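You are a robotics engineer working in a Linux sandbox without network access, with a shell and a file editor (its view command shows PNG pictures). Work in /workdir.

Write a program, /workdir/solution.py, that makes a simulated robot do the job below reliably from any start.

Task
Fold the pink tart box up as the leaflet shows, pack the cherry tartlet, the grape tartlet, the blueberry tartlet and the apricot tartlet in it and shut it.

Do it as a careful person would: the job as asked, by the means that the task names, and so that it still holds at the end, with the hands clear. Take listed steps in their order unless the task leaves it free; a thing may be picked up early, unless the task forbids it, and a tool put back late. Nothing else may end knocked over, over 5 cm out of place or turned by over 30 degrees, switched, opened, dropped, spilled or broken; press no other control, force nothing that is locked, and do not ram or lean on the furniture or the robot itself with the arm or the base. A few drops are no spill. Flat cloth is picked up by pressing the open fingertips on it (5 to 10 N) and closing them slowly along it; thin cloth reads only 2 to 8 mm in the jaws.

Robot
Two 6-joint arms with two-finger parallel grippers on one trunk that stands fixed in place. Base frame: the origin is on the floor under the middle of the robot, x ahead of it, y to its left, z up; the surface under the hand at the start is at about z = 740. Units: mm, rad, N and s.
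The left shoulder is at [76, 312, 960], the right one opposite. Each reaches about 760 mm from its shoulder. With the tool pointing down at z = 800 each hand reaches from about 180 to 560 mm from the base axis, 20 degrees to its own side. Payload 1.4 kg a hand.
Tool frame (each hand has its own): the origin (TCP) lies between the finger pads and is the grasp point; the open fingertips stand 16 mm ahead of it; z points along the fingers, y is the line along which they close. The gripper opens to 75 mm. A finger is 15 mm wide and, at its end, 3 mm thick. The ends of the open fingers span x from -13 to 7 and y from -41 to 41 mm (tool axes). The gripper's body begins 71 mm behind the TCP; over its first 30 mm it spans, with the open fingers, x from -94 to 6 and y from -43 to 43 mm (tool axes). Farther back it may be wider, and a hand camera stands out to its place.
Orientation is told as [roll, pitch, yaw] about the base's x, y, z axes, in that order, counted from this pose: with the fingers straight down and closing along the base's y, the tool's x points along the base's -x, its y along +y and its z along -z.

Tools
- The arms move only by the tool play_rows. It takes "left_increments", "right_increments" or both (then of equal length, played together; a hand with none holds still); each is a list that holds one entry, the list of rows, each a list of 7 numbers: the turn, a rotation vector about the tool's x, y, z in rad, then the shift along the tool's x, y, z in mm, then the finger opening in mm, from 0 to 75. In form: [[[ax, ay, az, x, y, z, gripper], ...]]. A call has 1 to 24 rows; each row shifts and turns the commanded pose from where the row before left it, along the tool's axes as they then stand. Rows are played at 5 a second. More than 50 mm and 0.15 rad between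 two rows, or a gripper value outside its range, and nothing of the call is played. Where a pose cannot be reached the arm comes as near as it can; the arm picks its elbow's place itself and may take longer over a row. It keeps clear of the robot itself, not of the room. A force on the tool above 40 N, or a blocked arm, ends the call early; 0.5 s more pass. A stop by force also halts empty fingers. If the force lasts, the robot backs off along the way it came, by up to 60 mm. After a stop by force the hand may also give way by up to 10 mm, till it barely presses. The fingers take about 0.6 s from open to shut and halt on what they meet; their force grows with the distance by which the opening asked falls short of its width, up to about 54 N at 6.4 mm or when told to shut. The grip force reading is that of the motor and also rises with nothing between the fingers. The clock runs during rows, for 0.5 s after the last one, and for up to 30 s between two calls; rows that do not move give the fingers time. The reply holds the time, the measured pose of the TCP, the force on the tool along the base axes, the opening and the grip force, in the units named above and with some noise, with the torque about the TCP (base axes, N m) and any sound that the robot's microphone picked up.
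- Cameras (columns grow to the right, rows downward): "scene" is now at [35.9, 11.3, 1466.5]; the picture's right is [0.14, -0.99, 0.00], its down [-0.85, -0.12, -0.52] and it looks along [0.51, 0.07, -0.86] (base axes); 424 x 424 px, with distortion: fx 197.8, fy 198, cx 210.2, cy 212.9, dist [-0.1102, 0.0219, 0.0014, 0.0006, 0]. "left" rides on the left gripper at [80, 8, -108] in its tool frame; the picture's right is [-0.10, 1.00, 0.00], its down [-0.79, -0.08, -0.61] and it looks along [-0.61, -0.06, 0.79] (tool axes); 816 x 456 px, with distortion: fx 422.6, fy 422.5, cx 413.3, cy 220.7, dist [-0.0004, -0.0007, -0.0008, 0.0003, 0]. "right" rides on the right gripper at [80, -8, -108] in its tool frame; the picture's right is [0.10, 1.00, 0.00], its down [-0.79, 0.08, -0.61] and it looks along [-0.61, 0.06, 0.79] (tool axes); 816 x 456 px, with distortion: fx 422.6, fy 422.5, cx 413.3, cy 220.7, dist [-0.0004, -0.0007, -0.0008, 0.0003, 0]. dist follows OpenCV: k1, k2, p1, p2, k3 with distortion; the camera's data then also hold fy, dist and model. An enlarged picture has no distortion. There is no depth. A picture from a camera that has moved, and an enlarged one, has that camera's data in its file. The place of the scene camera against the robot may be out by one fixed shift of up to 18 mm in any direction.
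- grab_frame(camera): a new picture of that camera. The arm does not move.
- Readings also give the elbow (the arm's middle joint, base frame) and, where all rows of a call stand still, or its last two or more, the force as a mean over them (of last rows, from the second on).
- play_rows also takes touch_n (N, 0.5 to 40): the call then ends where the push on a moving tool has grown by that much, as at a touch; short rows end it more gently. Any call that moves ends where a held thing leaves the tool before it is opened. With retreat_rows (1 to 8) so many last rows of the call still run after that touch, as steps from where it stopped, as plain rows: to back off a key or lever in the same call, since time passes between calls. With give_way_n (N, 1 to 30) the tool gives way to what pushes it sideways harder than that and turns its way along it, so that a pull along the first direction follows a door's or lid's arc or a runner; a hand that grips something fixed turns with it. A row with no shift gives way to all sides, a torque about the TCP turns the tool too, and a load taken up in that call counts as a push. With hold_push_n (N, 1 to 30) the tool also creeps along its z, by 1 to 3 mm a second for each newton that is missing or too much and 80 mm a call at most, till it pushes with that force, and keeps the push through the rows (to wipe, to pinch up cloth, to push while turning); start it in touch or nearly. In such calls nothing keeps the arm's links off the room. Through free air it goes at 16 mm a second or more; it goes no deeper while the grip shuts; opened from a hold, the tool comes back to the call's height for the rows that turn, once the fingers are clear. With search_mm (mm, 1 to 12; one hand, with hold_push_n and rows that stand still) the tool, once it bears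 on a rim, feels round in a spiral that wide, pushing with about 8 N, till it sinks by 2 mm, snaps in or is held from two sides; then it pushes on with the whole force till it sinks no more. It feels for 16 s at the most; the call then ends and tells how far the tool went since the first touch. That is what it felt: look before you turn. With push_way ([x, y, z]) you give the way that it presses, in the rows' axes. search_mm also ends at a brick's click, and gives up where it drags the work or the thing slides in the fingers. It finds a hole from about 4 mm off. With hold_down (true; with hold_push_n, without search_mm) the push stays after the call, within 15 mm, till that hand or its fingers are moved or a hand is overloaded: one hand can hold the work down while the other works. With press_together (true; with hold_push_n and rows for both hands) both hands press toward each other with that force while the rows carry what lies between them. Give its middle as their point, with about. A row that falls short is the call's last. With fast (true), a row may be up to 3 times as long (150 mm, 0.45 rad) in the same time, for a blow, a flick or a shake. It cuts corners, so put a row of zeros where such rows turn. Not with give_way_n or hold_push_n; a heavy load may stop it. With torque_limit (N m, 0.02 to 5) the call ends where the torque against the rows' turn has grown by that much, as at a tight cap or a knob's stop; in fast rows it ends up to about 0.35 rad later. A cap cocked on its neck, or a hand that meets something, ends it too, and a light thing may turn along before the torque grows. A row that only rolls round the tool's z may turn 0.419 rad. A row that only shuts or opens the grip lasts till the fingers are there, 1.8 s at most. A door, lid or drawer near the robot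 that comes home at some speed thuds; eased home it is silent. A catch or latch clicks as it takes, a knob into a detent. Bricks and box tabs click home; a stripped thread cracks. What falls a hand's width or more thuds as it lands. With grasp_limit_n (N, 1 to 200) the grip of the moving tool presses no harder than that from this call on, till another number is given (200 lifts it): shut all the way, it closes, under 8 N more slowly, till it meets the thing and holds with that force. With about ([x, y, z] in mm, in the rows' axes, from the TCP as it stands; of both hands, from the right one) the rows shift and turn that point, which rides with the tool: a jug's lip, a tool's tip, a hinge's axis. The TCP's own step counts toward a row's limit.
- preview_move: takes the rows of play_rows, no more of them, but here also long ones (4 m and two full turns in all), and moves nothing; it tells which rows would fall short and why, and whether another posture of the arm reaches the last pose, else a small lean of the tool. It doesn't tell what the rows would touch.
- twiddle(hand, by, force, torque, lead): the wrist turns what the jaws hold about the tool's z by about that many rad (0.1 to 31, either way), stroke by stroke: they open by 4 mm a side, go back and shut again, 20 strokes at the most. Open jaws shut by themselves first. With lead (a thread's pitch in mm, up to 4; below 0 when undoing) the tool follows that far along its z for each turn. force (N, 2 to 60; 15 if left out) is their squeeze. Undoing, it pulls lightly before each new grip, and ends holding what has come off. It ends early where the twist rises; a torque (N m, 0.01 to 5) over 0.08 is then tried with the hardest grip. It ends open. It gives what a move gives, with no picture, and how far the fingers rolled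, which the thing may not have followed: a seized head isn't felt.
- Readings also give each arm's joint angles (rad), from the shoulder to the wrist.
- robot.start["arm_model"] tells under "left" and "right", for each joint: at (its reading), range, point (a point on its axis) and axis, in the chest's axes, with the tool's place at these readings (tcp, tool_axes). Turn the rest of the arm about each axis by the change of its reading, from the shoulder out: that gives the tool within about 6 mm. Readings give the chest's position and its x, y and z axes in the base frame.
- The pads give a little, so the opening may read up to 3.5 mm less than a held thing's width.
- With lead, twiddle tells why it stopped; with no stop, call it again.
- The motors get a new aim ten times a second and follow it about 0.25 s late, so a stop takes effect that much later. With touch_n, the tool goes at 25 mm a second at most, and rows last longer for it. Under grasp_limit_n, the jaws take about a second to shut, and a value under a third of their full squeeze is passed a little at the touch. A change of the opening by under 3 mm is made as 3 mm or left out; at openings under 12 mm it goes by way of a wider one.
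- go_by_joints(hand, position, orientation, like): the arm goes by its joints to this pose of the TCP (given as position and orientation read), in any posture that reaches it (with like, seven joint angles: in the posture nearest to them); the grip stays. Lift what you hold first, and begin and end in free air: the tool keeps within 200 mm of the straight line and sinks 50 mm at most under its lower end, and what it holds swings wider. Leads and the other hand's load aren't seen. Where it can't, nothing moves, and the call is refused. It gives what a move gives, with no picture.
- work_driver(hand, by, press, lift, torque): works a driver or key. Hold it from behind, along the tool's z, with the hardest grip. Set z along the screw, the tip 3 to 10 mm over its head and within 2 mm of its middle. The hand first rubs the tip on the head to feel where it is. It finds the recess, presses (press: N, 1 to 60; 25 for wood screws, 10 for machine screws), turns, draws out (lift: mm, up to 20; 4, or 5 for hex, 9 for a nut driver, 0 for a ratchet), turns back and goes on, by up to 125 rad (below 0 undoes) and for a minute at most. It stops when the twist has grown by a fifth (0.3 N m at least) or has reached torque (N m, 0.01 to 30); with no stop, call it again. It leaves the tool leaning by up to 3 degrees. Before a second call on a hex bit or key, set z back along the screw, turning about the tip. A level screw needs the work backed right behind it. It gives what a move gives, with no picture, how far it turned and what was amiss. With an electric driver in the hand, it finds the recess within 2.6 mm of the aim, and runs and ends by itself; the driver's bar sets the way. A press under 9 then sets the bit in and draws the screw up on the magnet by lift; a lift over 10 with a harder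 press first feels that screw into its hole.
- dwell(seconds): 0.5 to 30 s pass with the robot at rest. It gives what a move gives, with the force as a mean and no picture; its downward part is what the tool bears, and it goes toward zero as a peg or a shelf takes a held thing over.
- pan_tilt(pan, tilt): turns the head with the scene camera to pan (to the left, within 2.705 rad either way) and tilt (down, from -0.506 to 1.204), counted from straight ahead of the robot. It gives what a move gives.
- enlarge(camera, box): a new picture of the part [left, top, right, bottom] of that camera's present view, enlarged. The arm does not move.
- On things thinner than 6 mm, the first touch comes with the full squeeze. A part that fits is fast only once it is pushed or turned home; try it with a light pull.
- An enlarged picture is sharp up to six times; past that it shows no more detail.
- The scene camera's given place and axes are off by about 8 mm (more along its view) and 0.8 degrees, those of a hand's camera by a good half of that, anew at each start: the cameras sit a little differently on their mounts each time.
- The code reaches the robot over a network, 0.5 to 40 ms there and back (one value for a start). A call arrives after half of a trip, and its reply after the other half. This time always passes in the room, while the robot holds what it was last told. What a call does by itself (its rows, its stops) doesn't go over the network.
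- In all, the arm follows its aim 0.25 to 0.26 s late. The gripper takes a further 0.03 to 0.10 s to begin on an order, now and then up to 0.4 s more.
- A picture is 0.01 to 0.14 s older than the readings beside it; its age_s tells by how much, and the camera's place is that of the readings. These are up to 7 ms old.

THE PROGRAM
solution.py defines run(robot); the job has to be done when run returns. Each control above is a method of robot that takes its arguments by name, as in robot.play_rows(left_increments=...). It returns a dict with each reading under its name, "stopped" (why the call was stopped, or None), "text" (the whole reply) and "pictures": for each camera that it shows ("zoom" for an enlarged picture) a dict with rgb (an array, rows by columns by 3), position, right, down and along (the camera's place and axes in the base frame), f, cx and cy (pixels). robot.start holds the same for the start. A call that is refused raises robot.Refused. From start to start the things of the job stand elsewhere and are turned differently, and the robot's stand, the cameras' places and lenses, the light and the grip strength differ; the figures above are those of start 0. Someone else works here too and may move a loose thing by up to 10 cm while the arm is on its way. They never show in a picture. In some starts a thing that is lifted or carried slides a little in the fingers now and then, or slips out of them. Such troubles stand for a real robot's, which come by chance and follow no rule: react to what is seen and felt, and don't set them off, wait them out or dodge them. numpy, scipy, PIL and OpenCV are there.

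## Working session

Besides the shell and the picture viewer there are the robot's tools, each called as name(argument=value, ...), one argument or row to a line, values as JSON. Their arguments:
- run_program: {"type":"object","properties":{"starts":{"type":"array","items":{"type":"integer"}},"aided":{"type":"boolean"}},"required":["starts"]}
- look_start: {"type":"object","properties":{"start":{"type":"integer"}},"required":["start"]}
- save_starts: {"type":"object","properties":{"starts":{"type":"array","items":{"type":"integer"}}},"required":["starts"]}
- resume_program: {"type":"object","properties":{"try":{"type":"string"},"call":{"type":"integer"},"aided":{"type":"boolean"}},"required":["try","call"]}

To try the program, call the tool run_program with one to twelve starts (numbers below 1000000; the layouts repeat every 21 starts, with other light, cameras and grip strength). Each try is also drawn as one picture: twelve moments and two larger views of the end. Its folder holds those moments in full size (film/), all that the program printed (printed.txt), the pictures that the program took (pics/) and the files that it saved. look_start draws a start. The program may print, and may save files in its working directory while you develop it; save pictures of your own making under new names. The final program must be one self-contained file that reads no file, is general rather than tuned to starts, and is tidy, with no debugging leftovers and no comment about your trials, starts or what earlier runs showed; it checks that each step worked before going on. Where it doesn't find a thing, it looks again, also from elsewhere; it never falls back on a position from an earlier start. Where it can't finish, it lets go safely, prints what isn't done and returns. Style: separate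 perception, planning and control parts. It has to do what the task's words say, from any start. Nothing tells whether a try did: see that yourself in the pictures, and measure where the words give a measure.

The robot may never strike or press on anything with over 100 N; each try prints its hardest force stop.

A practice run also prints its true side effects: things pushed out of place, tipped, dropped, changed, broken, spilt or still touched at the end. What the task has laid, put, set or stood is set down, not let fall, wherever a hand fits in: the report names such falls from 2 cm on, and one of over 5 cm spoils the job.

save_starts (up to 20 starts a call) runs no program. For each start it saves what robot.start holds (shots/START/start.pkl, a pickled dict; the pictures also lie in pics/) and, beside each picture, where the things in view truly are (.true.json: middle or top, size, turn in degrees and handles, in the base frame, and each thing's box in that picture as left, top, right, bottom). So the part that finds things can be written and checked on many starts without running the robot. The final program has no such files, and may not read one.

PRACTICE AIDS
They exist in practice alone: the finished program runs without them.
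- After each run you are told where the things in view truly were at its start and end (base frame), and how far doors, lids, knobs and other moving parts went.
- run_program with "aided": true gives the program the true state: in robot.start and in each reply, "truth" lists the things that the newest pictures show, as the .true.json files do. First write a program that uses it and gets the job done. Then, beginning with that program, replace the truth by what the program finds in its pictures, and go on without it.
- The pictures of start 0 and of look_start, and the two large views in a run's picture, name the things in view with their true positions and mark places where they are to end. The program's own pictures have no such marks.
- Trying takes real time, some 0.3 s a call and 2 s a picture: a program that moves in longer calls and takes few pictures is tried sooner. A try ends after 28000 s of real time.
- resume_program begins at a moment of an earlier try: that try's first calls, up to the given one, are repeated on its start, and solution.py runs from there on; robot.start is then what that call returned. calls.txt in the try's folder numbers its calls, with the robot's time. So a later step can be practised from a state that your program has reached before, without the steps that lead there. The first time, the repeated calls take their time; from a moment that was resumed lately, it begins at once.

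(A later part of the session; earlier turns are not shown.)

```bash
cd /workdir; sed -n 1,420p src/e_job.py
```

```text
# ======================================================================================
# The job
# ======================================================================================

PARKED = {hand: pose(turn([0, -0.1, 0]) @ POINTING_DOWN, (230, s * 430, 950)) for hand, s in (("left", 1), ("right", -1))}
VIEWS = {"right": [((-90, -60, 190), (0.2, 0.05, -1), (-1, 0, 0)), ((-60, -60, 100), (0.1, 0.1, -1), (-1, 0, 0)),
                   ((-40, 0, 70), (0.3, 0.2, -1), (-0.3, -1, 0)), ((-60, -20, 70), (0.1, 0.3, -1), (-0.5, 1, 0))],
         "left": [((-70, 120, 190), (0.3, -0.4, -1), (-1, 0.3, 0)), ((-40, 100, 100), (0.3, -0.3, -1), (-1, 0.3, 0)),
                  ((-40, 70, 70), (0.3, -0.5, -1), (0, 1, 0)), ((-60, 80, 70), (0.4, -0.3, -1), (-1, -0.4, 0))]}
WORK_PLACE, PACKING_PLACE = (397, -188), (380, -125)
SURVEYS = [at_tartlet(vec(*place), lean, heading) for place, lean, heading in (
    ((265, 240, 990), -0.05, 0), ((330, 180, 980), -0.05, -0.2), ((400, 150, 930), 0, -0.3), ((380, 330, 960), 0, 0), ((330, 40, 900), 0, -0.7))]
HEAD_TARGETS = ((400, -40), (400, -300), (400, 300))
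SIDES, WINGS = ("near side", "far side"), ("near wing", "far wing")
FRONT_EARS, BACK_EARS = ("far front ear", "near front ear"), ("near back ear", "far back ear")

EAR_SCANS = [scan(([ear], -0.9, 1.9)) for ear in FRONT_EARS + BACK_EARS]
FLAP_SCAN = [scan((["flap"], 0.2, 1.9))]
LOCKED = dict.fromkeys(("front", "rim", "inner"), np.pi / 2)

# What the head looks at to check a task: a point on the box's long axis, a radius round it, and the creases to scan.
AT_BASE = 20, 190, []
AT_SIDES = 0, 190, [scan(([side], 0, 2)) for side in SIDES] + EAR_SCANS
AT_EARS = 0, 180, EAR_SCANS
AT_FRONT = 10, 180, [scan((["front"], 0, 1.06), (["rim", "inner"], 0.03, 1.25)) + [LOCKED]] + EAR_SCANS[2:]
AT_BACK_EARS = -30, 170, EAR_SCANS[2:]
AT_WINGS = -190, 190, [scan(([crease], 0, 2)) for crease in (*WINGS, "flap")]
AT_LID = -70, 230, [scan((["back"], 0.03, 1.65), (["lid"], -0.04, 1.65))]
AT_WHOLE = -70, 260, []


class Job:
    def __init__(self, robot):
        self.motion = Motion(robot)
        self.arms, self.tracker = self.motion.arms, self.motion.tracker
        self.eyes = Eyes(robot, self.arms, self.tracker)
        self.loose, self.packed, self.vacated = {}, {}, []
        self.calibrated, self.rim_pressed = set(), False

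    def tasks(self):
        """Each task's words, its action, the test that it is done, and the view that this test goes by."""
        def above(angle, *creases):
            return min(self.angle(crease) for crease in creases) > angle

        return [("lay the blank ready", self.get_ready, lambda: len(self.calibrated) == 2, AT_BASE),
                ("raise the side walls", self.raise_sides, lambda: above(1.47, *SIDES), AT_SIDES),
                ("turn in the front ears", self.turn_front_ears, lambda: above(1.2, *FRONT_EARS), AT_EARS),
                ("raise the front wall", self.raise_front, lambda: above(0.65, "front"), AT_FRONT),
                ("lock the front wall", self.lock_front, lambda: self.rim_pressed and self.tracker.is_locked(), AT_FRONT),
                ("turn in the back ears", self.turn_back_ears, lambda: above(1.2, *BACK_EARS), AT_BACK_EARS),
                ("fold the lid's flap and wings", self.fold_wings, lambda: above(0.88, "flap") and above(1.5, *WINGS), AT_WINGS),
                ("raise the back wall", self.raise_back, lambda: above(0.3, "back"), AT_LID),
                ("pack the tartlets", self.pack_all, lambda: len(self.packed) == len(TARTLETS), AT_WHOLE),
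                ("shut the lid", self.shut, lambda: self.angle("back", "lid") > 3.05, AT_LID)]

    def carry_out(self, words, act, is_done, view):
        for _ in range(4):
            if is_done():
                return
            try:
                act()
            except Failed as trouble:
                print(f"Trying to {words}: {trouble}.")
                self.withdraw()
            self.survey(view)
        if not is_done():
            raise Failed("it did not work in four tries")

    # ---- common moves and looks ----

    def at(self, place, z, x, point=TIP):
        return pointing(self.tracker.box(), place, z, x, point)

    def angle(self, *creases):
        return sum(self.tracker.angles()[crease] for crease in creases)

    def is_parked(self, hand):
        return np.linalg.norm(self.motion.aim(hand)[:3, 3] - PARKED[hand][:3, 3]) < 50

    def park(self, hand):
        if not self.is_parked(hand):
            top = np.vstack(outlines(self.tracker.panels()))[:, 2].max() - TABLE
            self.motion.travel(hand, PARKED[hand], clear=np.clip(top + 20, 75, 190 if hand == "right" else 110))

    def recover(self, hand):
        """After a move that was cut short: let go, rise, and make the commanded pose known again."""
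        self.motion.get_clear(hand, min(WIDEST, self.arms[hand].opening + 20))

    def withdraw(self):
        """Take both hands off the work; one that holds it down goes last."""
        for hand in sorted(HANDS, key=lambda hand: self.arms[hand].push.any()):
            if not self.is_parked(hand):
                self.recover(hand)
        self.tracker.disturb(10, 0.06)

    def look(self, hand, scans=()):
        if self.eyes.look(hand, scans) < 0.55:
            raise Failed("the box does not look as expected")

    def survey(self, view):
        """With both hands out of the way, look at the box from the head."""
        for hand in HANDS:
            self.park(hand)
        self.tracker.disturb(4, 0.03)
        if self.eyes.wide is None or self.eyes.look_from_head(*view) < 0.65:
            self.find_box(view)
        for crease in HELD_BY_TABS if self.tracker.is_locked() else ():
            self.tracker.expect(crease, np.pi / 2, 0.012)

    def find_box(self, view):
        for target in HEAD_TARGETS:
            self.eyes.turn_head(target)
            if self.eyes.find_box() and self.eyes.look_from_head(-70, 300, view[2]) > 0.4 and self.eyes.look_from_head(*view) > 0.55:
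                return
        raise Failed("the box was not found")

    # ---- getting ready ----

    def get_ready(self):
        for hand in HANDS:
            self.motion.jump(hand, self.motion.posture(hand, PARKED[hand]))
        self.find_box(AT_BASE)
        self.calibrate("right")
        self.slide_blank(WORK_PLACE)
        self.park("right")
        self.calibrate("left")

    def calibrate(self, hand):
        """Learn an arm's errors from several views of the box."""
        for k, view in enumerate(VIEWS[hand]):
            self.motion.travel(hand, self.at(*view), WIDEST)
            self.look(hand) if k else self.eyes.check_mount(hand)
        self.calibrated.add(hand)

    def is_near(self, goal, within):
        return max(np.linalg.norm(self.tracker.box()[:2, 3] - goal), 180 * abs(self.tracker.get("box")[5])) < within

    def slide_blank(self, goal, within=10):
        """Draw the flat box over the table by two fingertips pressed on its base."""
        motion = self.motion
        for attempt in range(6):
            if self.is_near(goal, within * (1 if attempt < 3 else 2)):
                return
            way, twist = vec(*goal, TABLE) - self.tracker.box()[:3, 3], np.clip(-self.tracker.get("box")[5], -0.5, 0.5)
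            first, above = (self.at((0, -62, z), -EZ, -EX) for z in (3, 14))
            last = pose(position=1.25 * way + 4 * unit(way)) @ turn_about(self.tracker.box()[:3, 3], EZ * twist) @ first
            motion.travel("right", above, WIDEST)
            motion.move("right", Step(first, speed=30), Step(first, push=-8 * EZ, rows=3),
                        Step(first, push=4 * unit(way) - 9 * EZ), Step(last, push=5 * unit(way) - 9 * EZ, speed=70, rows=2))
            self.let_go("right")
            self.park("right")
            self.find_box(AT_BASE)
        raise Failed("the box could not be drawn into reach")

    def move_box(self, goal, within):
        """Move the box by one of its raised side walls."""
        motion = self.motion
        for attempt in range(4):
            if self.is_near(goal, within * (1 if attempt < 2 else 2)):
                return
            self.park("left")
            box, there = self.tracker.box(), pose(position=(*goal, TABLE))
            self.grip_side("near side" if box[0, 3] > 370 else "far side", np.pi / 2, 10)
            tool = there @ np.linalg.inv(box) @ motion.aim("right")
            motion.move("right", Step(tool, speed=60))
            motion.settle("right", tool, 2)
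            self.leave_side()
            way, twist = (there - box)[:2, 3], -self.tracker.get("box")[5]
            self.tracker.disturb(3 + 0.1 * np.linalg.norm(way), 0.04 + 0.2 * abs(twist), (*way, twist))
            motion.travel("right", self.at(*VIEWS["right"][0]), WIDEST)
            self.look("right")
        raise Failed("the box could not be moved into reach")

    # ---- folding with one hand ----

    def pinch_side(self, crease, along):
        """Which way round the right hand stands at a crease, and how far it can tilt there."""
        def room(tool):
            q = self.motion.posture("right", tool)
            return -1 if q is None else self.arms["right"].chain.margin(q)

        pinches = [Pinch(self.tracker.panels(), crease, along, side) for side in (1, -1)]
        pinch = max(pinches, key=lambda pinch: min(room(pinch.tool(0, WIDEST, -22, 78)), room(pinch.tool(0.45, 55, -32, 3))))
        steps = {tilt: pinch.step(tilt, 45, -32, press=21) for tilt in np.arange(0.4, 0.85, 0.02)}
        tilts = [tilt for tilt, step in steps.items() if room(step.tool) > 0.13
                 and (tilt < 0.47 or self.arms["right"].effort(self.motion.posture("right", step.tool), step.push) < 1.12)]
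        if not tilts:
            raise Failed(f"the {crease} is out of reach")
        return pinch.side, tilts[-1]

    def prise(self, pinch, width, steepest, hooked):
        """Pinch a flat panel by its edge against a fingertip near its crease, and tilt it up before it can creep out.

        That fingertip holds by friction, or is hooked into the crease.
        """
        motion, arm, press, top = self.motion, self.arms["right"], 24, min(steepest, 0.75)
        opening = min(WIDEST, width + 17)
        motion.move("right", pinch.step(-0.05, opening, -11, 14, speed=60), pinch.step(-0.06, opening, -11, 2, speed=20),
                    pinch.step(-0.06, opening, -11, press=press, moment=-0.3, rows=3))
        motion.move("right", pinch.step(-0.06, width + 6, -8, press=press, moment=-0.3, grip=0, rows=8), grasp_limit_n=19)
        if hooked and arm.opening > width - 1:
            x = self.foot_at(pinch) + arm.opening - width
            motion.move("right", pinch.step(-0.06, width - 2, x, press=11, moment=-0.3, grip=width - 6, rows=3),
                        pinch.step(-0.06, width - 2, x, press=21, moment=-0.3, grip=width - 6, rows=3), grasp_limit_n=25)
        opening, x = arm.opening, self.foot_at(pinch)
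        motion.move("right", self.eased(pinch, top, opening, x, 4, 22, grip=opening - 12, rows=round(top / 0.125)), grasp_limit_n=19)
        self.leave(pinch, top, x, 19)

    def eased(self, pinch, *place, **more):
        """A step whose push leans outwards as far as is needed for the wrist to bear it."""
        steps = [pinch.step(*place, **more, outwards=force) for force in np.arange(0, 3.1, 0.5)]
        q = self.motion.posture("right", steps[0].tool)
        return next((step for step in steps if q is None or self.arms["right"].effort(q, step.push) < 1), steps[-1])

    def foot_at(self, pinch):
        return apply(np.linalg.inv(pinch.frame) @ self.motion.tool("right"), pinch.foot(self.arms["right"].opening))[0]

    def tilt_up(self, pinch, width, rest, bend, steepest):
        """Take a low panel lightly by its edge and tilt it up, while the jaws follow it, but not beyond a bend.

        The stroke is brisk, for the fingertips creep on the card; under a light grip the jaws follow but slowly.
        """
        motion, arm, press, foot = self.motion, self.arms["right"], 20, widest_foot(width, rest)
        force, closing = (4.5, 1.15) if rest < 0.5 else (8.5, 3.5)
        motion.move("right", *self.descent(pinch, LEVEL, foot), pinch.step(LEVEL, WIDEST, -foot, press=press, rows=3))
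        motion.move("right", pinch.step(LEVEL, WIDEST - 5, -foot, press=press, grip=WIDEST - 22, rows=6), grasp_limit_n=force)
        x, tilt, opening, steps = self.foot_at(pinch), LEVEL, arm.opening, []
        for tilt, gap in plan_tilt(width, rest, opening - width * np.cos(rest), steepest):
            least = width * np.cos(min(bend, 2.3) - tilt) - x * np.cos(tilt)
            rows, opening = max(2, round((opening - gap) / closing)), gap
            steps.append(self.eased(pinch, tilt, max(gap, least), x + 4 * tilt, press=press + 3 * tilt, grip=max(gap - 12, least), rows=rows))
        motion.move("right", *steps)
        motion.call("dwell", seconds=1.5)
        self.leave(pinch, tilt, self.foot_at(pinch), press)

    def fold_over(self, pinch, crease, width, rest, bend, steepest):
        """Take a panel that stands well off the table, and fold it as far towards a bend as the hand can."""
        motion, press, foot = self.motion, 18, widest_foot(width, rest)
        motion.move("right", *self.descent(pinch, LEVEL, foot), pinch.step(LEVEL, WIDEST, -foot, press=press, rows=3))
        rows = plan_fold(width, rest, foot, bend, steepest)
        motion.move("right", *(pinch.step(tilt, gap, -foot, press=press, grip=grip,
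                                          moment=crease_moment(crease, angle, rest) * (1 + foot * np.cos(angle) / lever))
                               for (tilt, gap, angle, lever), grip in zip(rows[1:], in_steps([row[1] for row in rows[1:]], WIDEST))),
                    grasp_limit_n=200)
        motion.call("dwell", seconds=4)
        back = [pinch.step(tilt, gap + 6, -foot, press=press) for tilt, gap, angle, _ in rows[-2::-2] if angle > 1.9]
        if back:
            motion.move("right", *back)
        self.leave(pinch, rows[-1][0] if not back else 0.5, -foot, press)

    def descent(self, pinch, tilt, foot):
        return [pinch.step(tilt, WIDEST, 5 - foot, 18, speed=70), pinch.step(tilt, WIDEST, 3 - foot, 9, speed=30),
                pinch.step(tilt, WIDEST, -foot, 3, speed=20)]

    def ascent(self, pinch, tilt, x):
        return [pinch.step(tilt, WIDEST, x, 6, rows=2), pinch.step(tilt, WIDEST, x + 3, 16), pinch.step(0, WIDEST, x + 3, 70, speed=120)]

    def leave(self, pinch, tilt, x, press):
        """Let a panel spring back while the foot still holds the card down, then rise."""
        opening = self.arms["right"].opening
        self.motion.move("right", pinch.step(tilt, opening + 6, x, press=press, grip=min(WIDEST, opening + 16), rows=2),
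                         pinch.step(tilt / 2, WIDEST, x, press=press, rows=3), *self.ascent(pinch, tilt / 2, x), grasp_limit_n=200)

    def crease(self, crease, along, width, wanted, enough, loose=False):
        """Bend a panel in stages until it rests at about the wanted angle.  A loose box is drawn back when it has strayed."""
        scans, before = (), -1.0
        for stroke in range(16):
            if loose:
                self.move_box(WORK_PLACE, 26)
            side, steepest = self.pinch_side(crease, along)
            self.motion.travel("right", Pinch(self.tracker.panels(), crease, along, side).tool(0, WIDEST, -22, 78), WIDEST)
            self.look("right", scans)
            rest, pinch = max(self.angle(crease), 0), Pinch(self.tracker.panels(), crease, along, side)
            if rest > enough:
                return
            try:
                if rest < (0.25 if rest < before + 0.02 and stroke % 2 else 0.14):
                    self.prise(pinch, width, steepest, rest > 0.06 or stroke % 3 == 0)
                elif rest < 0.75:
                    self.tilt_up(pinch, width, rest, bend_for(wanted - 0.12), steepest)
                else:
                    self.fold_over(pinch, crease, width, rest, bend_for(wanted - 0.12), steepest)
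            except Failed as trouble:
                print(f"Folding the {crease}: {trouble}.")
                self.recover("right")
            self.tracker.disturb(6, 0.04)
            scans, before = [scan(([crease], max(rest - 0.3, 0), 2.1))], rest
        raise Failed(f"the {crease} does not stay up")

    def fold_wings(self):
        if self.angle("flap") < 0.92:
            self.crease("flap", -25, 41.5, 1.12, 0.92, loose=True)
        for wing in WINGS:
            if self.angle(wing) < 1.55:
                self.crease(wing, -230, 41.3, 1.7, 1.55, loose=True)

    # ---- folding with both hands ----

    def placed(self, place, rotation, point=TIP):
        return self.tracker.box() @ pose(rotation, np.asarray(place, float) - rotation @ point)

    def hold(self, hand, place, rotation):
        """Press the card onto the table with shut fingers."""
        above, down = (self.placed((*place, z), rotation) for z in (16, 3))
        self.motion.travel(hand, above, 0)
        self.motion.move(hand, Step(down, speed=30), Step(down, push=-20 * EZ, rows=4))

    def let_go(self, hand):
        tool = self.motion.tool(hand)
        self.motion.move(hand, Step(pose(position=EZ * 3) @ tool, rows=3), Step(pose(position=EZ * 75) @ tool))

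    def press_side(self, side, rotation):
        """Sweep a raised side wall over with the right hand's shut fingers and press its crease."""
        motion, outward = self.motion, np.sign(PANELS[side].middle[0]) * EX
        motion.travel("right", self.placed((HALF_WIDTH + 50) * outward + (0, -20, 75), rotation), 0)
        self.look("right")
        steps = plan_sweep(self.tracker.box(), self.tracker.angles(), side, rotation, 2.78)
        first = self.shifted(steps[0].tool, 10 * outward)
        motion.move("right", Step(self.shifted(first, 40 * EZ)), Step(first, speed=70))
        reached = motion.follow("right", steps, 24, 4)
        motion.call("dwell", seconds=4)
        motion.retrace("right", steps[-9:len(reached)])
        tool = motion.aim("right")
        motion.move("right", Step(self.shifted(tool, 14 * outward)), Step(self.shifted(tool, 20 * outward + 50 * EZ)))
        self.tracker.expect(side, 1.62, 0.12)
        self.tracker.disturb(8, 0.06)

    def raise_sides(self):
        low = [side for side in SIDES if self.angle(side) < 1.0]
        if low:
            self.hold("left", (0, 168), leaning(0.5))
            for side in low:
                self.crease(side, 0, 48.8, 1.63, 1.1)
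            self.let_go("left")
            self.park("right")
        self.hold("left", (0, 60), leaning(0.55, 0.2))
        for side, rotation in zip(SIDES, (leaning(-0.15, 0.2, -1.2), leaning(-0.2, 0.15))):
            if self.angle(side) < 1.5:
                self.press_side(side, rotation)
        self.let_go("left")

    def side_pose(self, side, angle, along, height=14):
        return astride(self.tracker.box(), side, angle, along, height, -0.3, 1)

    def grip_side(self, side, angle, along):
        """Take a side wall between the right hand's jaws and hold it at an angle."""
        self.motion.travel("right", self.side_pose(side, angle, along, 75), 50)
        self.motion.move("right", Step(self.side_pose(side, angle, along), speed=70))
        self.motion.settle("right", self.side_pose(side, angle, along), 2)
        self.motion.squeeze("right", 0, 30, 7)
        self.tracker.expect(side, angle, 0.05)
        self.tracker.disturb(3, 0.03)

    def leave_side(self):
        tool = self.motion.aim("right")
        self.motion.move("right", Step(tool, rows=2))
        self.motion.squeeze("right", 40)
        self.motion.move("right", Step(pose(position=EZ * 70) @ tool))

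    def turn_ear(self, hand, ear, rotation):
        def plan():
            return plan_ear(self.tracker.box(), self.tracker.angles(), ear, rotation, 2.65)

        self.motion.travel(hand, plan()[0][0].tool, 0)
        self.look(hand)
        approach, push, leave = plan()
        self.motion.move(hand, *approach)
        self.motion.follow(hand, push, 10)
        self.motion.call("dwell", seconds=3)
        self.motion.move(hand, *leave)
        self.tracker.expect(ear, 1.55, 0.15)
        self.tracker.disturb(2, 0.02)

    def turn_front_ears(self):
        self.move_box(WORK_PLACE, 22)
        for ear, rotation in zip(FRONT_EARS, (leaning(0.55, 0.35), leaning(0.5, -0.08, -0.75))):
            if self.angle(ear) < 1.25:
                self.grip_side(PANELS[ear].parent, 1.5, -45)
                self.turn_ear("left", ear, rotation)
                self.leave_side()
                self.tracker.expect(PANELS[ear].parent, 1.55, 0.06)

    def turn_back_ears(self):
        self.move_box(WORK_PLACE, 26)
        self.park("right")
        self.hold("left", (0, 12), leaning(0.48, 0.2))
        for ear, rotation in zip(BACK_EARS, (leaning(-0.3, 0, -0.8), leaning(-0.4, 0.2))):
            if self.angle(ear) < 1.25:
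                self.turn_ear("right", ear, rotation)
        self.let_go("left")

    def shifted(self, tool, way):
        """A pose moved by a way that is told in box axes."""
        return pose(position=self.tracker.box()[:3, :3] @ way) @ tool

    def look_at_start(self, hand, plan, above=70):
        """Look from above the start of a plan, and plan anew."""
        self.motion.travel(hand, self.shifted(plan()[0].tool, EZ * above), plan()[0].opening)
        self.look(hand)
        return plan()

    def back_out(self, steps):
        """Take the left hand back through steps and away from the front wall."""
        self.motion.retrace("left", steps)
        tool = self.motion.aim("left")
        self.motion.move("left", Step(self.shifted(tool, vec(0, 50, 3))), Step(self.shifted(tool, vec(0, 50, 80))))

    def raise_front(self):
        """The right hand lifts the box by a side wall, so that the left one gets under the inner wall's end."""
        motion = self.motion
        self.move_box(WORK_PLACE, 24)
        self.grip_side("near side", np.pi / 2, 0)
        steps = self.look_at_start("left", lambda: plan_raise(self.tracker.box(), self.tracker.angles(), 1.5))
        low = motion.aim("right")
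        motion.move("left", steps[0])
        motion.move("right", Step(pose(position=EZ * 64) @ low, speed=60))
        motion.follow("left", steps[1:3], 10, 3)
        motion.move("right", Step(low, speed=60), Step(low, push=-12 * EZ, rows=3))
```

```bash
cd /workdir; sed -n 420,810p src/e_job.py
```

```text
        motion.move("right", Step(low, speed=60), Step(low, push=-12 * EZ, rows=3))
        motion.follow("left", steps[3:-1], 10)
        motion.follow("left", steps[-1:], 10, 3)
        motion.call("dwell", seconds=3)
        tool = motion.aim("left")
        motion.move("left", Step(self.shifted(tool, vec(0, 50, -10))), Step(self.shifted(tool, vec(20, 130, -10))))
        self.leave_side()
        self.tracker.expect("front", 0.82, 0.15)

    def seat_tabs(self, hand):
        """Squeeze the doubled front wall flat and stroke it downwards, till the tabs click into their slots."""
        motion, arm = self.motion, self.arms[hand]

        def at_height(height):
            return pose(position=EZ * (TABLE + height - apply(motion.tool(hand), TIP)[2])) @ motion.tool(hand)

        for attempt in range(3):
            if attempt:
                motion.squeeze(hand, 16)
                motion.follow(hand, [Step(at_height(21), speed=30)], 6, 3)
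            for force in (12, 22, 35, 50):
                motion.squeeze(hand, 0, force, 6)
                print('squeeze', force, arm.opening, arm.grip_force, self.R.tr(True))
                if arm.opening < 11:
                    break
            motion.squeeze(hand, 0, 5, 4)
            if arm.grip_force > 17:
                motion.squeeze(hand, 13)
                motion.squeeze(hand, 0, 12, 6)
            with contextlib.suppress(Failed):
                motion.move(hand, Step(motion.tool(hand), push=-10 * EZ, rows=2), *[Step(at_height(9), push=-(18 + 2 * attempt) * EZ, rows=3)] * 2)
            motion.move(hand, Step(motion.tool(hand), push=-6 * EZ, rows=2))
            if motion.clicks:
                break
        motion.squeeze(hand, 30)

    def roll_front(self):
        """The left hand rolls the inner wall over the front ears, while the right one holds the box down."""
        motion = self.motion
        self.move_box(WORK_PLACE, 22)
        self.hold("right", (0, -35), leaning(-0.35))
        steps = self.look_at_start("left", lambda: plan_roll(self.tracker.box(), self.tracker.angles()))
        motion.move("left", Step(steps[0].tool, speed=60))
        reached = motion.follow("left", steps, 12, 7)
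        if len(reached) == len(steps):
            self.seat_tabs("left")
            motion.move("left", *(Step(self.placed((0, 83, z), leaning(0, 0.4)), rows=2) for z in (12, 80)))
            for crease in HELD_BY_TABS:
                self.tracker.expect(crease, np.pi / 2, 0.04)
        else:
            self.back_out(steps[len(reached) // 2:len(reached) + 1])
        self.let_go("right")

    def press_rim(self):
        """Press the rim down with both fingertips, so that the tabs go home."""
        motion = self.motion
        for attempt in range(3):
            if attempt:
                motion.travel("right", self.placed((0, 83, 75), leaning(0)), 45)
                motion.move("right", Step(self.placed((0, 83, 25), leaning(0)), speed=60))
                self.seat_tabs("right")
            motion.travel("right", self.at((0, 80, 106), -EZ, -EY, TIP * EZ), WIDEST)
            self.look("right")
            above, down = (self.at((0, 80, z), -EZ, -EY, TIP * EZ) for z in (62, 52))
            motion.move("right", Step(above, speed=70))
            motion.settle("right", above)
            for force in (10, 20, 28):
                motion.move("right", Step(down, push=-force * EZ, rows=4))
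                if motion.clicks and force > 10:
                    break
            self.let_go("right")
            if motion.clicks:
                return
        print("The front wall's tabs were not heard to click.")

    def lock_front(self):
        if not self.tracker.is_locked():
            self.motion.clicks = 0
            self.roll_front()
            self.survey(AT_FRONT)
        if self.tracker.is_locked():
            self.press_rim()
            self.rim_pressed = True

    def raise_back(self):
        """Swing the lid and the back wall up by the far wing."""
        motion = self.motion
        self.move_box(WORK_PLACE, 28)
        self.park("right")
        self.hold("left", (-10, 15), leaning(0.5, 0.5, -0.8))
        steps = self.look_at_start("right", lambda: plan_carry(self.tracker.box(), self.tracker.angles(), 1.35, 0.2), 60)
        motion.move("right", Step(steps[0].tool, 30, speed=60))
        motion.settle("right", steps[0].tool)
        motion.squeeze("right", 0, 14, 6)
        for step in steps[1:]:
            with contextlib.suppress(Failed):
                motion.follow("right", [step], 12)
        motion.call("dwell", seconds=3)
        motion.retrace("right", steps[8:])
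        motion.squeeze("right", 16)
        tool = motion.aim("right")
        motion.move("right", Step(tool @ pose(position=-60 * EZ)))
        self.let_go("left")
        self.tracker.expect("back", 0.57, 0.1)

    # ---- packing ----

    def place_in_box(self, rim):
        """Where a tartlet is in box axes; None if it is outside."""
        inside = apply(np.linalg.inv(self.tracker.box()), rim)
        return inside if np.abs(inside[:2]).max() < HALF_WIDTH - 18 else None

    def see_tartlets(self, source, middle, span, with_box=False):
        """Note the tartlets that a camera shows within a span of a place; those in the box, in its axes."""
        found = self.eyes.see_tartlets(source, middle, span, with_box)
        for kind, rim in found.items():
            self.loose.pop(kind, None)
            self.packed.pop(kind, None)
            if self.place_in_box(rim) is None:
                self.loose[kind] = rim
            else:
                self.packed[kind] = self.place_in_box(rim)
        return found

    def search_for(self, kind, hand_first):
        def from_head():
            self.park("left")
            return any(kind in self.see_tartlets("head", middle, span) for middle, span in ((vec(430, 240, TABLE), 300), (box[:3, 3], 220)))

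        def from_hand():
            for view in (viewing(apply(box, (0, 0, 70)), 0.5, -0.9), *SURVEYS):
                self.motion.travel("left", view, WIDEST, 110)
                if kind in self.see_tartlets("left", vec(420, 100), 400):
                    return True
            return False

        box = self.tracker.box()
        if not (from_hand() or from_head() if hand_first else from_head() or from_hand()):
            raise Failed("it was not found")

    def ways_to(self, rim, lean, opening, kind):
        """For each heading at which the left hand can lean so over a tartlet: the room that it has there."""
        chain, poses = self.arms["left"].chain, self.tracker.panels()
        rims = {**self.loose, **{other: apply(poses["base"], place) for other, place in self.packed.items()}}
        others = [place for other, place in rims.items() if other != kind]
        straight, ways = np.arctan2(*(rim - chain.points[0])[1::-1]), {}
        for heading in straight + np.arange(-1.5, 1.51, 0.15):
            tools = at_tartlet(rim, lean, heading), at_tartlet(rim, lean, heading, CARRIED), viewing(rim, lean, heading)
            postures = (self.motion.posture("left", tool) for tool in tools)
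            if all(map(clears_trunk, tools)) and all(q is not None and chain.margin(q) > 0.12 and q[2] > 0.45 for q in postures):
                ways[heading] = min(room_around(tools[0], opening, poses, others), 10) - abs(heading - straight)
        return ways

    def choose_grasp(self, kind, goal):
        """The hand's lean, and its headings when it takes a tartlet and when it sets it down; None if there is no way."""
        choices = []
        for lean in np.arange(-0.4, 0.66, 0.08):
            setting = self.ways_to(goal, lean, RELEASED, kind)
            taking = setting and self.ways_to(self.loose[kind], lean, 70, kind)
            if taking:
                room = min(max(taking.values()), max(setting.values()))
                choices.append((room - 4 * abs(lean), lean, max(taking, key=taking.get), max(setting, key=setting.get)))
        print('  grasp', kind, choices and np.round(max(choices), 2))
        return max(choices)[1:] if choices else None

    def choose_move(self, kind, place):
        """Where a tartlet goes next, and with which grasp: to its place in the box, or first to where another one stood."""
        def in_box():
            return apply(self.tracker.box(), (*place, CARD + TART_HEIGHT))

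        free = [spot for spot in self.vacated if all(np.linalg.norm(spot - rim) > 65 for rim in self.loose.values())]
        for goal in (in_box, *(spot.copy for spot in sorted(free, key=lambda spot: abs(spot[0] - 400)))):
            grasp = self.choose_grasp(kind, goal())
            if grasp:
                return goal, *grasp
        raise Failed("it is out of reach")

    def holds_tartlet(self):
        return self.eyes.carrying and self.arms["left"].grip_force > 1.2

    def take_tartlet(self, kind, lean, heading):
        """Returns whether the tartlet was where it had been seen, and is now held.

        The jaws go to set openings, so that the pastry's own give bounds their force.
        """
        motion, arm, expected = self.motion, self.arms["left"], self.loose.pop(kind)
        motion.travel("left", viewing(expected, lean, heading), WIDEST)
        for above, span, within in ((24, 140, 28), (0, 60, 8)):
            seen = kind in self.see_tartlets("left", expected, span) and kind in self.loose
            if not seen or np.linalg.norm(self.loose[kind][:2] - expected[:2]) > within or not clears_trunk(at_tartlet(self.loose[kind] + 6 * EX, lean, heading)):
                return False
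            expected = self.loose[kind]
            motion.move("left", Step(at_tartlet(expected, lean, heading, above), 72, speed=50))
            motion.settle("left", at_tartlet(expected, lean, heading, above), 1.5, 2)
        for opening in (59, 52.4, 45.8, 42.6, 39.4):
            motion.squeeze("left", opening)
            if opening < 46 and arm.grip_force > 2.6:
                break
        print('  held', opening, arm.opening, arm.grip_force, self.R.tart(kind))
        self.vacated.append(self.loose.pop(kind))
        self.eyes.carrying = True
        if not self.holds_tartlet():
            raise Failed("the fingers did not close on it")
        return True

    def set_down_tartlet(self, goal, lean, heading):
        """Carry the held tartlet low over the table to where goal tells its rim is to be, and let go of it there."""
        motion = self.motion

        def over_goal(above):
            return at_tartlet(goal(), lean, heading, above)

        lifted, hover = pose(position=EZ * 34) @ motion.aim("left"), over_goal(CARRIED)
        way = np.linalg.norm((hover - lifted)[:2, 3]) + 1
        motion.move("left", Step(lifted, speed=50))
        motion.regain("left")
        motion.move("left", Step(pose(position=-EZ * 10) @ blend(lifted, hover, max(1 - 170 / way, 0)), speed=110),
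                    Step(pose(position=EZ * 4) @ blend(hover, pose(lifted[:3, :3], (*lifted[:2, 3], hover[2, 3])), min(130 / way, 1))), Step(hover, speed=80))
        if not self.holds_tartlet():
            raise Failed("it slipped out of the fingers")
        if self.eyes.look("left") < 0.55 and self.place_in_box(goal()) is not None:
            self.find_box(AT_WHOLE)
            raise Failed("the box has moved")
        print('  over', self.R.tart(self.kind))
        for above, final, speed, within, tries in ((24, 24, 50, 1.5, 3), (1, -1, 30, 2, 2)):
            motion.move("left", Step(over_goal(above), speed=speed))
            motion.settle("left", over_goal(final), within, tries)
            if motion.tool("left")[2, 3] > over_goal(final + 8)[2, 3]:
                raise Failed("something is in the way")
        print('  down', self.R.tart(self.kind))
        motion.squeeze("left", RELEASED, GENTLE, 4)
        self.eyes.carrying = False
        motion.move("left", Step(over_goal(25), speed=40), Step(over_goal(55), speed=70),
                    Step(viewing(goal() + 10 * EZ, lean, heading), WIDEST), grasp_limit_n=200)
        self.see_tartlets("left", goal(), 110, with_box=True)
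        print('  set', self.R.tart(self.kind))

    def move_tartlet(self, kind, goal, lean, taking, setting):
        """Take a tartlet and set it down; if that is cut short twice, put it back."""
        self.kind = kind
        if not self.take_tartlet(kind, lean, taking):
            return self.motion.squeeze("left", 72)
        for place, heading in ((goal, setting), (goal, setting), (self.vacated[-1].copy, taking)):
            try:
                return self.set_down_tartlet(place, lean, heading)
            except Failed as trouble:
                if not self.holds_tartlet():
                    raise
                print(f"Carrying the {kind} tartlet: {trouble}.")
        raise Failed("it could not be set down")

    def pack(self, kind, place):
        for attempt in range(7):
            if kind not in self.loose and kind not in self.packed:
                self.search_for(kind, hand_first=attempt % 3 == 2)
            if kind in self.packed:
                return
            move = self.choose_move(kind, place)
            try:
                self.move_tartlet(kind, *move)
            except Failed as trouble:
                print(f"Moving the {kind} tartlet: {trouble}.")
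                self.loose.pop(kind, None)
                self.eyes.carrying = False
                self.recover("left")

    def pack_all(self):
        if not self.packed:
            self.move_box(PACKING_PLACE, 14)
            self.park("right")
        for kind, place in zip(TARTLETS, PLACES):
            try:
                self.pack(kind, place)
            except Failed as trouble:
                print(f"Packing the {kind} tartlet: {trouble}.")
                self.loose.pop(kind, None)

    # ---- shutting ----

    def clamp_box(self):
        """Take the near side wall between the left hand's jaws and press the box onto the table by it."""
        motion = self.motion

        def tool():
            return astride(self.tracker.box(), "near side", np.pi / 2, 40, 33, 0.9, 1)

        motion.travel("left", self.shifted(tool(), vec(0, 25, 45)), 26)
        self.look("left")
        motion.move("left", Step(tool(), speed=60))
        motion.settle("left", tool(), 2)
        motion.squeeze("left", 0, 25, 6)
        motion.move("left", Step(tool(), push=-7 * EZ, rows=3))

    def unclamp_box(self):
        motion, tool = self.motion, self.motion.tool("left")
        motion.move("left", Step(tool, rows=3))
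        motion.squeeze("left", 20)
        motion.move("left", Step(self.shifted(tool, vec(0, 25, 28))), Step(self.shifted(tool, vec(0, 110, 40))),
                    Step(self.placed((0, 170, 110), leaning(0.95))))

    def lower_lid(self):
        motion = self.motion
        self.clamp_box()
        steps = plan_lower(self.tracker.box(), self.tracker.angles())
        motion.travel("right", self.shifted(steps[0].tool, vec(0, -35, 0)), 0, 190)
        reached = motion.follow("right", steps[:14], 10)
        self.unclamp_box()
        if len(reached + motion.follow("right", steps[len(reached):], 10)) < len(steps):
            raise Failed("the lid does not come down")
        self.tracker.expect("back", 1.53, 0.04)
        self.tracker.expect("lid", 1.22, 0.04)
        self.tracker.disturb(6, 0.04, (0, 3, 0))
        self.eyes.look("left")

    def lid_rise(self, lever):
        """How steeply the lid slopes up under the right hand's fingers."""
        level = on_lid(self.tracker.box(), self.tracker.angles(), 0, lever).tool
        return np.arcsin(np.clip((apply(self.motion.tool("right"), TIP) - apply(level, TIP))[2] / lever, -1, 1))

    def guide_flap(self, lowering, lever):
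        """Take the lid down while the left fingers guide its flap.  Returns whether it came down without thrusting them aside."""
        motion = self.motion
        for pair in lowering:
            motion.play({hand: motion.track_of(hand, [step]) for hand, step in zip(HANDS, pair)}, trimmed=["left"])
            if (apply(motion.tool("left"), TIP) - apply(motion.aim("left"), TIP)) @ self.tracker.box()[:3, 1] > 5.5:
                return False
            if self.lid_rise(lever) < 0.225:
                break
        return self.lid_rise(lever) < 0.235

    def look_at_flap(self, lever, scans=()):
        self.tracker.expect("lid", np.pi / 2 - self.lid_rise(lever), 0.04)
        self.eyes.look("left", scans)

    def tuck_flap(self):
        motion, rise, lever, scans = self.motion, 0.43, 100, ()

        def plan():
            return plan_tuck(self.tracker.box(), self.tracker.angles(), rise, lever, deeper)

        for deeper in (0, 3, -2, 6):
            motion.follow("right", [on_lid(self.tracker.box(), self.tracker.angles(), rise, lever)], 6, 2.5)
            motion.move("left", Step(self.shifted(plan()[0][0][0].tool, vec(0, 30, 0)), 60))
            self.look_at_flap(lever, scans)
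            motion.follow_both(plan()[0], 8, 3.5)
            self.tracker.disturb(3, 0.02)
            self.tracker.expect("flap", 1.8, 0.15)
            self.look_at_flap(lever)
            down, scans = self.guide_flap(plan()[1], lever), FLAP_SCAN
            print('slope', self.lid_rise(lever), down)
            motion.move("right", on_lid(self.tracker.box(), self.tracker.angles(), self.lid_rise(lever) if down else rise, lever, 3 if down else 1))
            motion.move("left", Step(self.shifted(motion.aim("left"), vec(0, 60, 10)), rows=4))
            self.tracker.disturb(4, 0.03)
            self.look_at_flap(lever, scans)
            if down and self.angle("flap") > 1.35:
                return
        raise Failed("the lid's flap does not go in")

    def press_lid(self):
        motion = self.motion
        steps = [on_lid(self.tracker.box(), self.tracker.angles(), rise, 100, 4) for rise in (0.12, 0.05, -0.02, -0.06)]
        motion.follow("right", steps, 8, 2.5)
        motion.call("dwell", seconds=5)
        motion.move("right", Step(self.shifted(steps[-1].tool, 3 * EZ), rows=3), Step(self.shifted(steps[-1].tool, vec(0, -90, 110))))
        motion.call("dwell", seconds=5)
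        self.tracker.expect("lid", np.pi / 2, 0.04)
        self.tracker.expect("flap", np.pi / 2, 0.04)

    def shut(self):
        if self.angle("back", "lid") < 2.9:
            self.lower_lid()
            self.tuck_flap()
        else:
            self.motion.travel("right", on_lid(self.tracker.box(), self.tracker.angles(), 0.4, 100).tool, 0, 130)
        self.press_lid()


def run(robot):
    job = Job(robot)
    tasks = job.tasks()
    for number, task in enumerate(tasks):
        try:
            job.carry_out(*task)
        except Failed as trouble:
            job.withdraw()
            print(f"Could not {task[0]}: {trouble}.")
            print("Not done: " + "; ".join(words for words, *_ in tasks[number:]) + ".")
            return
    print("The box is folded, packed and shut.")
```

```bash
cd /workdir; cat src/d_control.py
```

```text
# ======================================================================================
# Control
# ======================================================================================

STIFFNESS = vec(80, 80, 80, 10, 10, 10)
BACKLASH = vec(0.0033, 0.0012, 0.0005, 0.0015, 0.0024, 0.0022)
SLUGGISH = vec(0, 0, 0, 0.5, 0.5, 0.5)
MOST_LAG, MOST_LAG_TURN = 88.0, 0.28
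ROW_TIME = 0.2
FELL_SHORT = "as far as the arm can"
RESERVE = vec(0.08, 0.08, 0.4, 0.08, 0.08, 0.08)


class Arm:
    """What is known of one arm: its readings, its commanded posture and its joints' friction."""

    def __init__(self, start, hand):
        self.hand, self.chain = hand, Chain(start, hand)
        self.ahead = vec(0.005, 0.019, 0.008, 0.012, 0.0145, 0.012)
        self.astern = -vec(0.005, 0.025, 0.018, 0.014, 0.0145, 0.012)
        self.command = self.chain.zero.copy()
        self.lead, self.push, self.trim = np.zeros((3, 6))
        self.read(start)
        self.goal, self.grip, self.unsure = self.q.copy(), min(WIDEST, self.opening), False

    def read(self, reply):
        rotation = Rotation.from_euler("xyz", reply[f"{self.hand}_orientation"]).as_matrix() @ POINTING_DOWN
        rough = vec(*reply[f"{self.hand}_joint angles"])[Chain.USED]
        self.motors = self.chain.solve(pose(rotation, reply[f"{self.hand}_position"]), rough)[0]
        self.strain = self.command - self.motors
        self.q = self.motors - BACKLASH * self.leaning(self.strain)
        self.opening, self.grip_force = reply[f"{self.hand}_opening"], reply[f"{self.hand}_grip_force"]
        self.force = vec(*reply[f"{self.hand}_contact_force"])

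    def leaning(self, strain):
        return np.clip((2 * strain - self.ahead - self.astern) / (0.7 * (self.ahead - self.astern)), -1, 1)

    def strain_for(self, q, push, trim=0.0):
        """By how much the joints must be strained to push, kept below what the robot takes for a blocked arm."""
        return (self.chain.torques(q, push[:3], TIP, push[3:]) / STIFFNESS + trim) / max(self.effort(q, push, trim), 1)

    def effort(self, q, push, trim=0.0):
        """How far the tool would lag behind its command in a push, as a share of the most that it may."""
        strain = self.chain.torques(q, push[:3], TIP, push[3:]) / STIFFNESS + trim
        lag = np.linalg.inv(self.chain.forward(q)) @ self.chain.forward(q + strain)
        return max(np.linalg.norm(lag[:3, 3]) / MOST_LAG, np.linalg.norm(turn_of(lag[:3, :3])) / MOST_LAG_TURN)

    def command_for(self, goal, push, following):
        """The posture to command so that the arm, trailing by its friction, comes to the goal and pushes."""
        self.lead = np.clip(self.lead + 6 * (goal - self.goal), self.astern, self.ahead)
        self.goal, self.push = goal, push
        goal = goal + SLUGGISH * (following - goal)
        return goal + self.lead + BACKLASH * self.leaning(self.lead) + self.strain_for(goal, push, self.trim)

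    def halt(self, command):
        """Take note that a call was cut short at this commanded posture."""
        self.command, self.goal = command.copy(), self.q.copy()
        self.lead, self.push, self.trim = np.zeros((3, 6))

    def correct(self, before):
        """After a short move from a posture: take as load what the joints' strain has beyond friction and the push.

        Returns the force of that load.
        """
        spare = self.strain - self.strain_for(self.goal, self.push)
        moved = self.q - before
        lead = np.clip(spare - self.trim, self.astern, self.ahead)
        lead += 0.7 * (np.where(moved > 0, self.ahead, self.astern) - lead) * (np.abs(moved) > 0.002)
        self.trim = spare - lead
        self.lead, self.goal = np.clip(lead + 4 * (self.goal - self.q), self.astern, self.ahead), self.q.copy()
        levers = np.array([self.chain.torques(self.q, axis) for axis in np.eye(3)]).T
        return np.linalg.lstsq(levers / np.sqrt(STIFFNESS)[:, None], self.trim * np.sqrt(STIFFNESS), rcond=None)[0]

    def learn_friction(self, moved):
        """After a move in free air, in which each joint last went by moved."""
        for bound, going in ((self.ahead, moved > 0.008), (self.astern, moved < -0.008)):
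            going &= np.abs(self.strain - bound) < 0.015
            bound[going] += 0.2 * (self.strain - bound)[going]
        self.ahead, self.astern = np.maximum(self.ahead, 0.002), np.minimum(self.astern, -0.002)

    def rows_to(self, command, opening, pieces):
        """Rows for play_rows that take the commanded pose to that of the given posture."""
        before, after, rows = self.chain.forward(self.command), self.chain.forward(command), []
        rotation = turn_of(before[:3, :3].T @ after[:3, :3]) / pieces
        shift = (after[:3, 3] - before[:3, 3]) / pieces
        for k in range(pieces):
            rows.append([*rotation.tolist(), *(shift @ before[:3, :3] @ turn(k * rotation)).tolist(), float(np.clip(opening, 0, WIDEST))])
        self.command, self.grip = command, opening
        return rows

    def pieces_to(self, command):
        step = np.linalg.inv(self.chain.forward(self.command)) @ self.chain.forward(command)
        return int(max(np.linalg.norm(step[:3, 3]) / 48, np.linalg.norm(turn_of(step[:3, :3])) / 0.145)) + 1


class Motion:
    """Moves both arms through true poses."""

    def __init__(self, robot):
        self.robot, self.clicks = robot, 0
        self.arms = {hand: Arm(robot.start, hand) for hand in HANDS}
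        self.tracker = Tracker({hand: arm.chain for hand, arm in self.arms.items()})

    def call(self, control, **arguments):
        try:
            reply = getattr(self.robot, control)(**arguments)
        except self.robot.Refused as refusal:
            raise Failed(f"the robot refused a move ({refusal})") from None
        for hand, arm in self.arms.items():
            arm.read(reply)
            if reply.get("stopped"):
                arm.command = arm.motors.copy()
                arm.read(reply)
            arm.unsure |= any(key.startswith(hand) and FELL_SHORT in key for key in reply)
        self.clicks += str(reply.get("heard")).count("click")
        return reply

    def tool(self, hand):
        """Where the tool truly is."""
        return self.tracker.links(hand, self.arms[hand].q)[0]

    def aim(self, hand):
        """Where the tool was last sent."""
        return self.tracker.links(hand, self.arms[hand].goal)[0]

    def posture(self, hand, tool, near=None):
        """Joint angles for a true pose, or None where the arm cannot get there."""
        chain = self.arms[hand].chain
        q, miss = self.tracker.solve(hand, tool, chain.guess(tool) if near is None else near)
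        if near is None:
            q, miss = self.tracker.solve(hand, tool, (q + np.pi) % (2 * np.pi) - np.pi)
        return q if miss < 1 and chain.margin(q) > 0.04 else None

    def jump(self, hand, q):
        """Go to a posture by the robot's own planner, which also makes the commanded pose known."""
        arm = self.arms[hand]
        goal = arm.chain.forward(q)
        reply = self.call("go_by_joints", hand=hand, position=goal[:3, 3].tolist(), like=np.insert(q, 2, 0).tolist(),
                          orientation=Rotation.from_matrix(goal[:3, :3] @ POINTING_DOWN).as_euler("xyz").tolist())
        arm.command, arm.unsure = q.copy(), False
        arm.read(reply)
        arm.goal, arm.lead, arm.push, arm.trim = arm.q.copy(), arm.strain.copy(), np.zeros(6), np.zeros(6)

    def regain(self, hand):
        """In free air: make the commanded pose known again, if the robot has changed it."""
        if self.arms[hand].unsure:
            self.jump(hand, self.arms[hand].goal)

    def end_of(self, hand, track):
        arm = self.arms[hand]
        return track[-1] if track else (arm.goal, arm.push, arm.grip)

    def track_of(self, hand, steps, after=()):
        """Posture, push and opening for each row of straight moves through the steps."""
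        track = list(after)
        q, push, opening = self.end_of(hand, track)
        tool = self.tracker.links(hand, q)[0]
        for step in steps:
            lead = pose(position=step.point)
            way = max(np.linalg.norm(apply(step.tool, step.point) - apply(tool, step.point)),
                      180 * np.linalg.norm(turn_of(tool[:3, :3].T @ step.tool[:3, :3])))
            count = max(step.rows, int(np.ceil(way / (step.speed * ROW_TIME) - 0.2)))
            opening = opening if step.opening is None else step.opening
            for share in np.arange(1, count + 1) / count:
                q = self.posture(hand, blend(tool @ lead, step.tool @ lead, share) @ np.linalg.inv(lead), q)
                if q is None:
                    raise Failed(f"the {hand} arm cannot reach {np.round(step.tool[:3, 3])}")
                track.append((q, push + share * (step.push - push), opening))
            tool, push = step.tool, step.push
        return track

    def swing_of(self, hand, q, opening=None, after=()):
        """The track of a move by the joints, easing off at its end."""
        chain, (first, _, grip) = self.arms[hand].chain, self.end_of(hand, after)
        way = np.linalg.norm(chain.forward(q)[:3, 3] - chain.forward(first)[:3, 3])
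        count = int(max(way / 32, np.abs(q - first).max() / 0.11)) + 2
        shares = 1 - (1 - np.arange(1, count + 1) / count) ** 1.3
        return [*after, *((first + share * (q - first), np.zeros(6), grip if opening is None else opening) for share in shares)]

    def rise_of(self, hand, q, heights):
        """Postures that have the fingertips that far above where they are at q; the hand turns where a joint runs out."""
        chain, tool, postures = self.arms[hand].chain, self.tracker.links(hand, q)[0], []
        for tip in apply(tool, TIP) + np.outer(heights, EZ):
            for _ in range(6):
                q = np.clip(self.tracker.solve(hand, pose(tool[:3, :3], tip - tool[:3, :3] @ TIP), q)[0], chain.low + RESERVE, chain.high - 0.08)
                tool = self.tracker.links(hand, q)[0]
            postures.append(q)
        return postures

    def get_clear(self, hand, opening):
        """From wherever a move has ended: ease off, open, and rise."""
        arm, heights = self.arms[hand], (2, 4, 6, 12, 25, 40, 60, 80)
        postures = self.rise_of(hand, arm.q, heights)
        with contextlib.suppress(Failed):
            self.play({hand: [(q, arm.push * max(0.0, 1 - height / 6), opening) for q, height in zip(postures, heights)]}, grasp_limit_n=200)
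        with contextlib.suppress(Failed):
            self.jump(hand, postures[-1])

    def travel(self, hand, tool, opening=None, clear=75.0):
        """Go to a pose through free air, crossing with the fingertips at least that high over the table."""
        def rise(q):
            place = self.tracker.links(hand, q)[0]
            lacking = TABLE + clear - min(apply(place, TIP + s * EY * WIDEST / 2)[2] for s in (1, -1))
            return self.rise_of(hand, q, np.linspace(0, lacking, int(lacking / 18) + 2)[1:]) if lacking > 4 else []

        arm, goal = self.arms[hand], self.posture(hand, tool)
        if goal is None:
            raise Failed(f"the {hand} arm cannot reach {np.round(tool[:3, 3])}")
        self.regain(hand)
        descent = [goal, *rise(goal)][::-1]
        track = self.swing_of(hand, descent[0], opening, [(q, np.zeros(6), arm.grip) for q in rise(arm.goal)])
        self.play({hand: track + [(q, *track[-1][1:]) for q in descent[1:]]}, free=True)

    def play(self, tracks, free=False, trimmed=(), again=3, **options):
        """Play the hands' tracks together.  free tells that they touch nothing; trimmed hands go on making up for their load.

        The robot stops when card slides out from between the jaws: then the rest is played, that many times.
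        """
        length = max(len(track) for track in tracks.values())
        rows = {hand: [] for hand in tracks}
        moved = {hand: np.zeros(6) for hand in tracks}
        commands, places = [], []
        for k in range(length):
            due = {}
            for hand, track in tracks.items():
                arm = self.arms[hand]
                q, push, opening = track[min(k, len(track) - 1)]
                if k < len(track):
                    moved[hand] = q - arm.goal
                if hand not in trimmed:
                    arm.trim = arm.trim * (1 - 1 / max(min(length, 3) - k, 1))
                due[hand] = np.clip(arm.command_for(q, push, track[min(k + 1, len(track) - 1)][0]), arm.chain.low + 0.02, arm.chain.high - 0.02), opening
            pieces = max(self.arms[hand].pieces_to(due[hand][0]) for hand in due)
            for hand in due:
                rows[hand] += self.arms[hand].rows_to(*due[hand], pieces)
            commands += [{hand: due[hand][0] for hand in due}] * pieces
            places += [k] * pieces
        for first in range(0, len(commands), 24):
            reply = self.call("play_rows", **{f"{hand}_increments": [rows[hand][first:first + 24]] for hand in rows}, **options)
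            why = reply["stopped"] or next((reply[key] for key in reply if FELL_SHORT in key), None)
            if why:
                number = re.search(r"row (\d+)", why)
                row = min(first + (int(number.group(1)) if number else 24), len(commands)) - 1
                for hand in rows:
                    self.arms[hand].halt(self.arms[hand].motors if reply["stopped"] else commands[row][hand])
                for hand in set(HANDS) - set(rows) if reply["stopped"] else ():
                    self.press_again(hand)
                if "left the tool" not in why or not again:
                    raise Failed(f"a move was cut short ({why})")
                rest = {hand: track[min(places[row], len(track) - 1):] for hand, track in tracks.items()}
                return self.play(rest, again=again - 1, **options)
        if free:
            for hand in tracks:
                self.arms[hand].learn_friction(moved[hand])

    def press_again(self, hand):
        """A stop takes the push from an idle arm too: give it back."""
        arm = self.arms[hand]
        track = [(arm.goal, share * arm.push, arm.grip) for share in (0.5, 1, 1)]
        arm.halt(arm.motors)
        if track[-1][1].any():
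            self.play({hand: track})

    def move(self, hand, *steps, **options):
        self.play({hand: self.track_of(hand, steps)}, **options)

    def squeeze(self, hand, opening, force=200, rows=3):
        """Work the jaws alone."""
        self.arms[hand].grip = opening
        if self.call("play_rows", **{f"{hand}_increments": [[[0.0] * 6 + [opening]] * rows]}, grasp_limit_n=force)["stopped"]:
            for either in HANDS:
                self.press_again(either)

    def follow(self, hand, steps, most, within=np.inf, **options):
        """Go through the steps one by one, making up after each for what resists.

        Returns the steps that were reached, to within that distance, with no more than that much extra force.
        """
        arm = self.arms[hand]
        for count, step in enumerate(steps):
            for _ in range(5):
                before = arm.q
                self.move(hand, step, trimmed=[hand], **options)
                if np.linalg.norm(arm.correct(before)) > most:
                    return steps[:count]
                if np.linalg.norm(apply(self.tool(hand), step.point) - apply(step.tool, step.point)) < within:
                    break
        return steps

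    def follow_both(self, pairs, most, within):
        """Like follow, through pairs of steps for the left and the right hand.  Returns whether all were reached."""
        for pair in pairs:
            for _ in range(4):
                before = {hand: self.arms[hand].q for hand in HANDS}
                self.play({hand: self.track_of(hand, [step]) for hand, step in zip(HANDS, pair)}, trimmed=HANDS)
                if max(np.linalg.norm(self.arms[hand].correct(before[hand])) for hand in HANDS) > most:
                    return False
                if all(np.linalg.norm(apply(self.tool(hand), TIP) - apply(step.tool, TIP)) < within for hand, step in zip(HANDS, pair)):
                    break
        return True

    def retrace(self, hand, steps, **options):
        """Go back through steps, pushing no more."""
        self.move(hand, *(Step(step.tool, step.opening, speed=120) for step in steps[::-1]), **options)

    def settle(self, hand, tool, within=1.2, tries=4):
        """In free air: bring the fingertips to within that distance of where the pose has them."""
        arm = self.arms[hand]
        for attempt in range(tries + 1):
            miss = np.linalg.norm(apply(tool, TIP) - apply(self.tool(hand), TIP))
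            goal = self.posture(hand, tool, arm.q)
            if miss < within or attempt == tries or goal is None:
                return miss
            error = goal - arm.q
            lever = np.abs(arm.chain.torques(arm.q, unit(apply(tool, TIP) - apply(self.tool(hand), TIP)))) * 1000
            going = np.abs(error) * np.maximum(lever, 100) > 0.4
            slack = np.where(error > 0, np.maximum(arm.ahead, arm.strain), np.minimum(arm.astern, arm.strain))
            arm.lead = np.where(going, slack, arm.strain)
            command = np.where(going, goal + slack + BACKLASH * np.sign(error), arm.command)
            arm.goal = goal
            self.call("play_rows", **{f"{hand}_increments": [arm.rows_to(command, arm.grip, arm.pieces_to(command))]})
```

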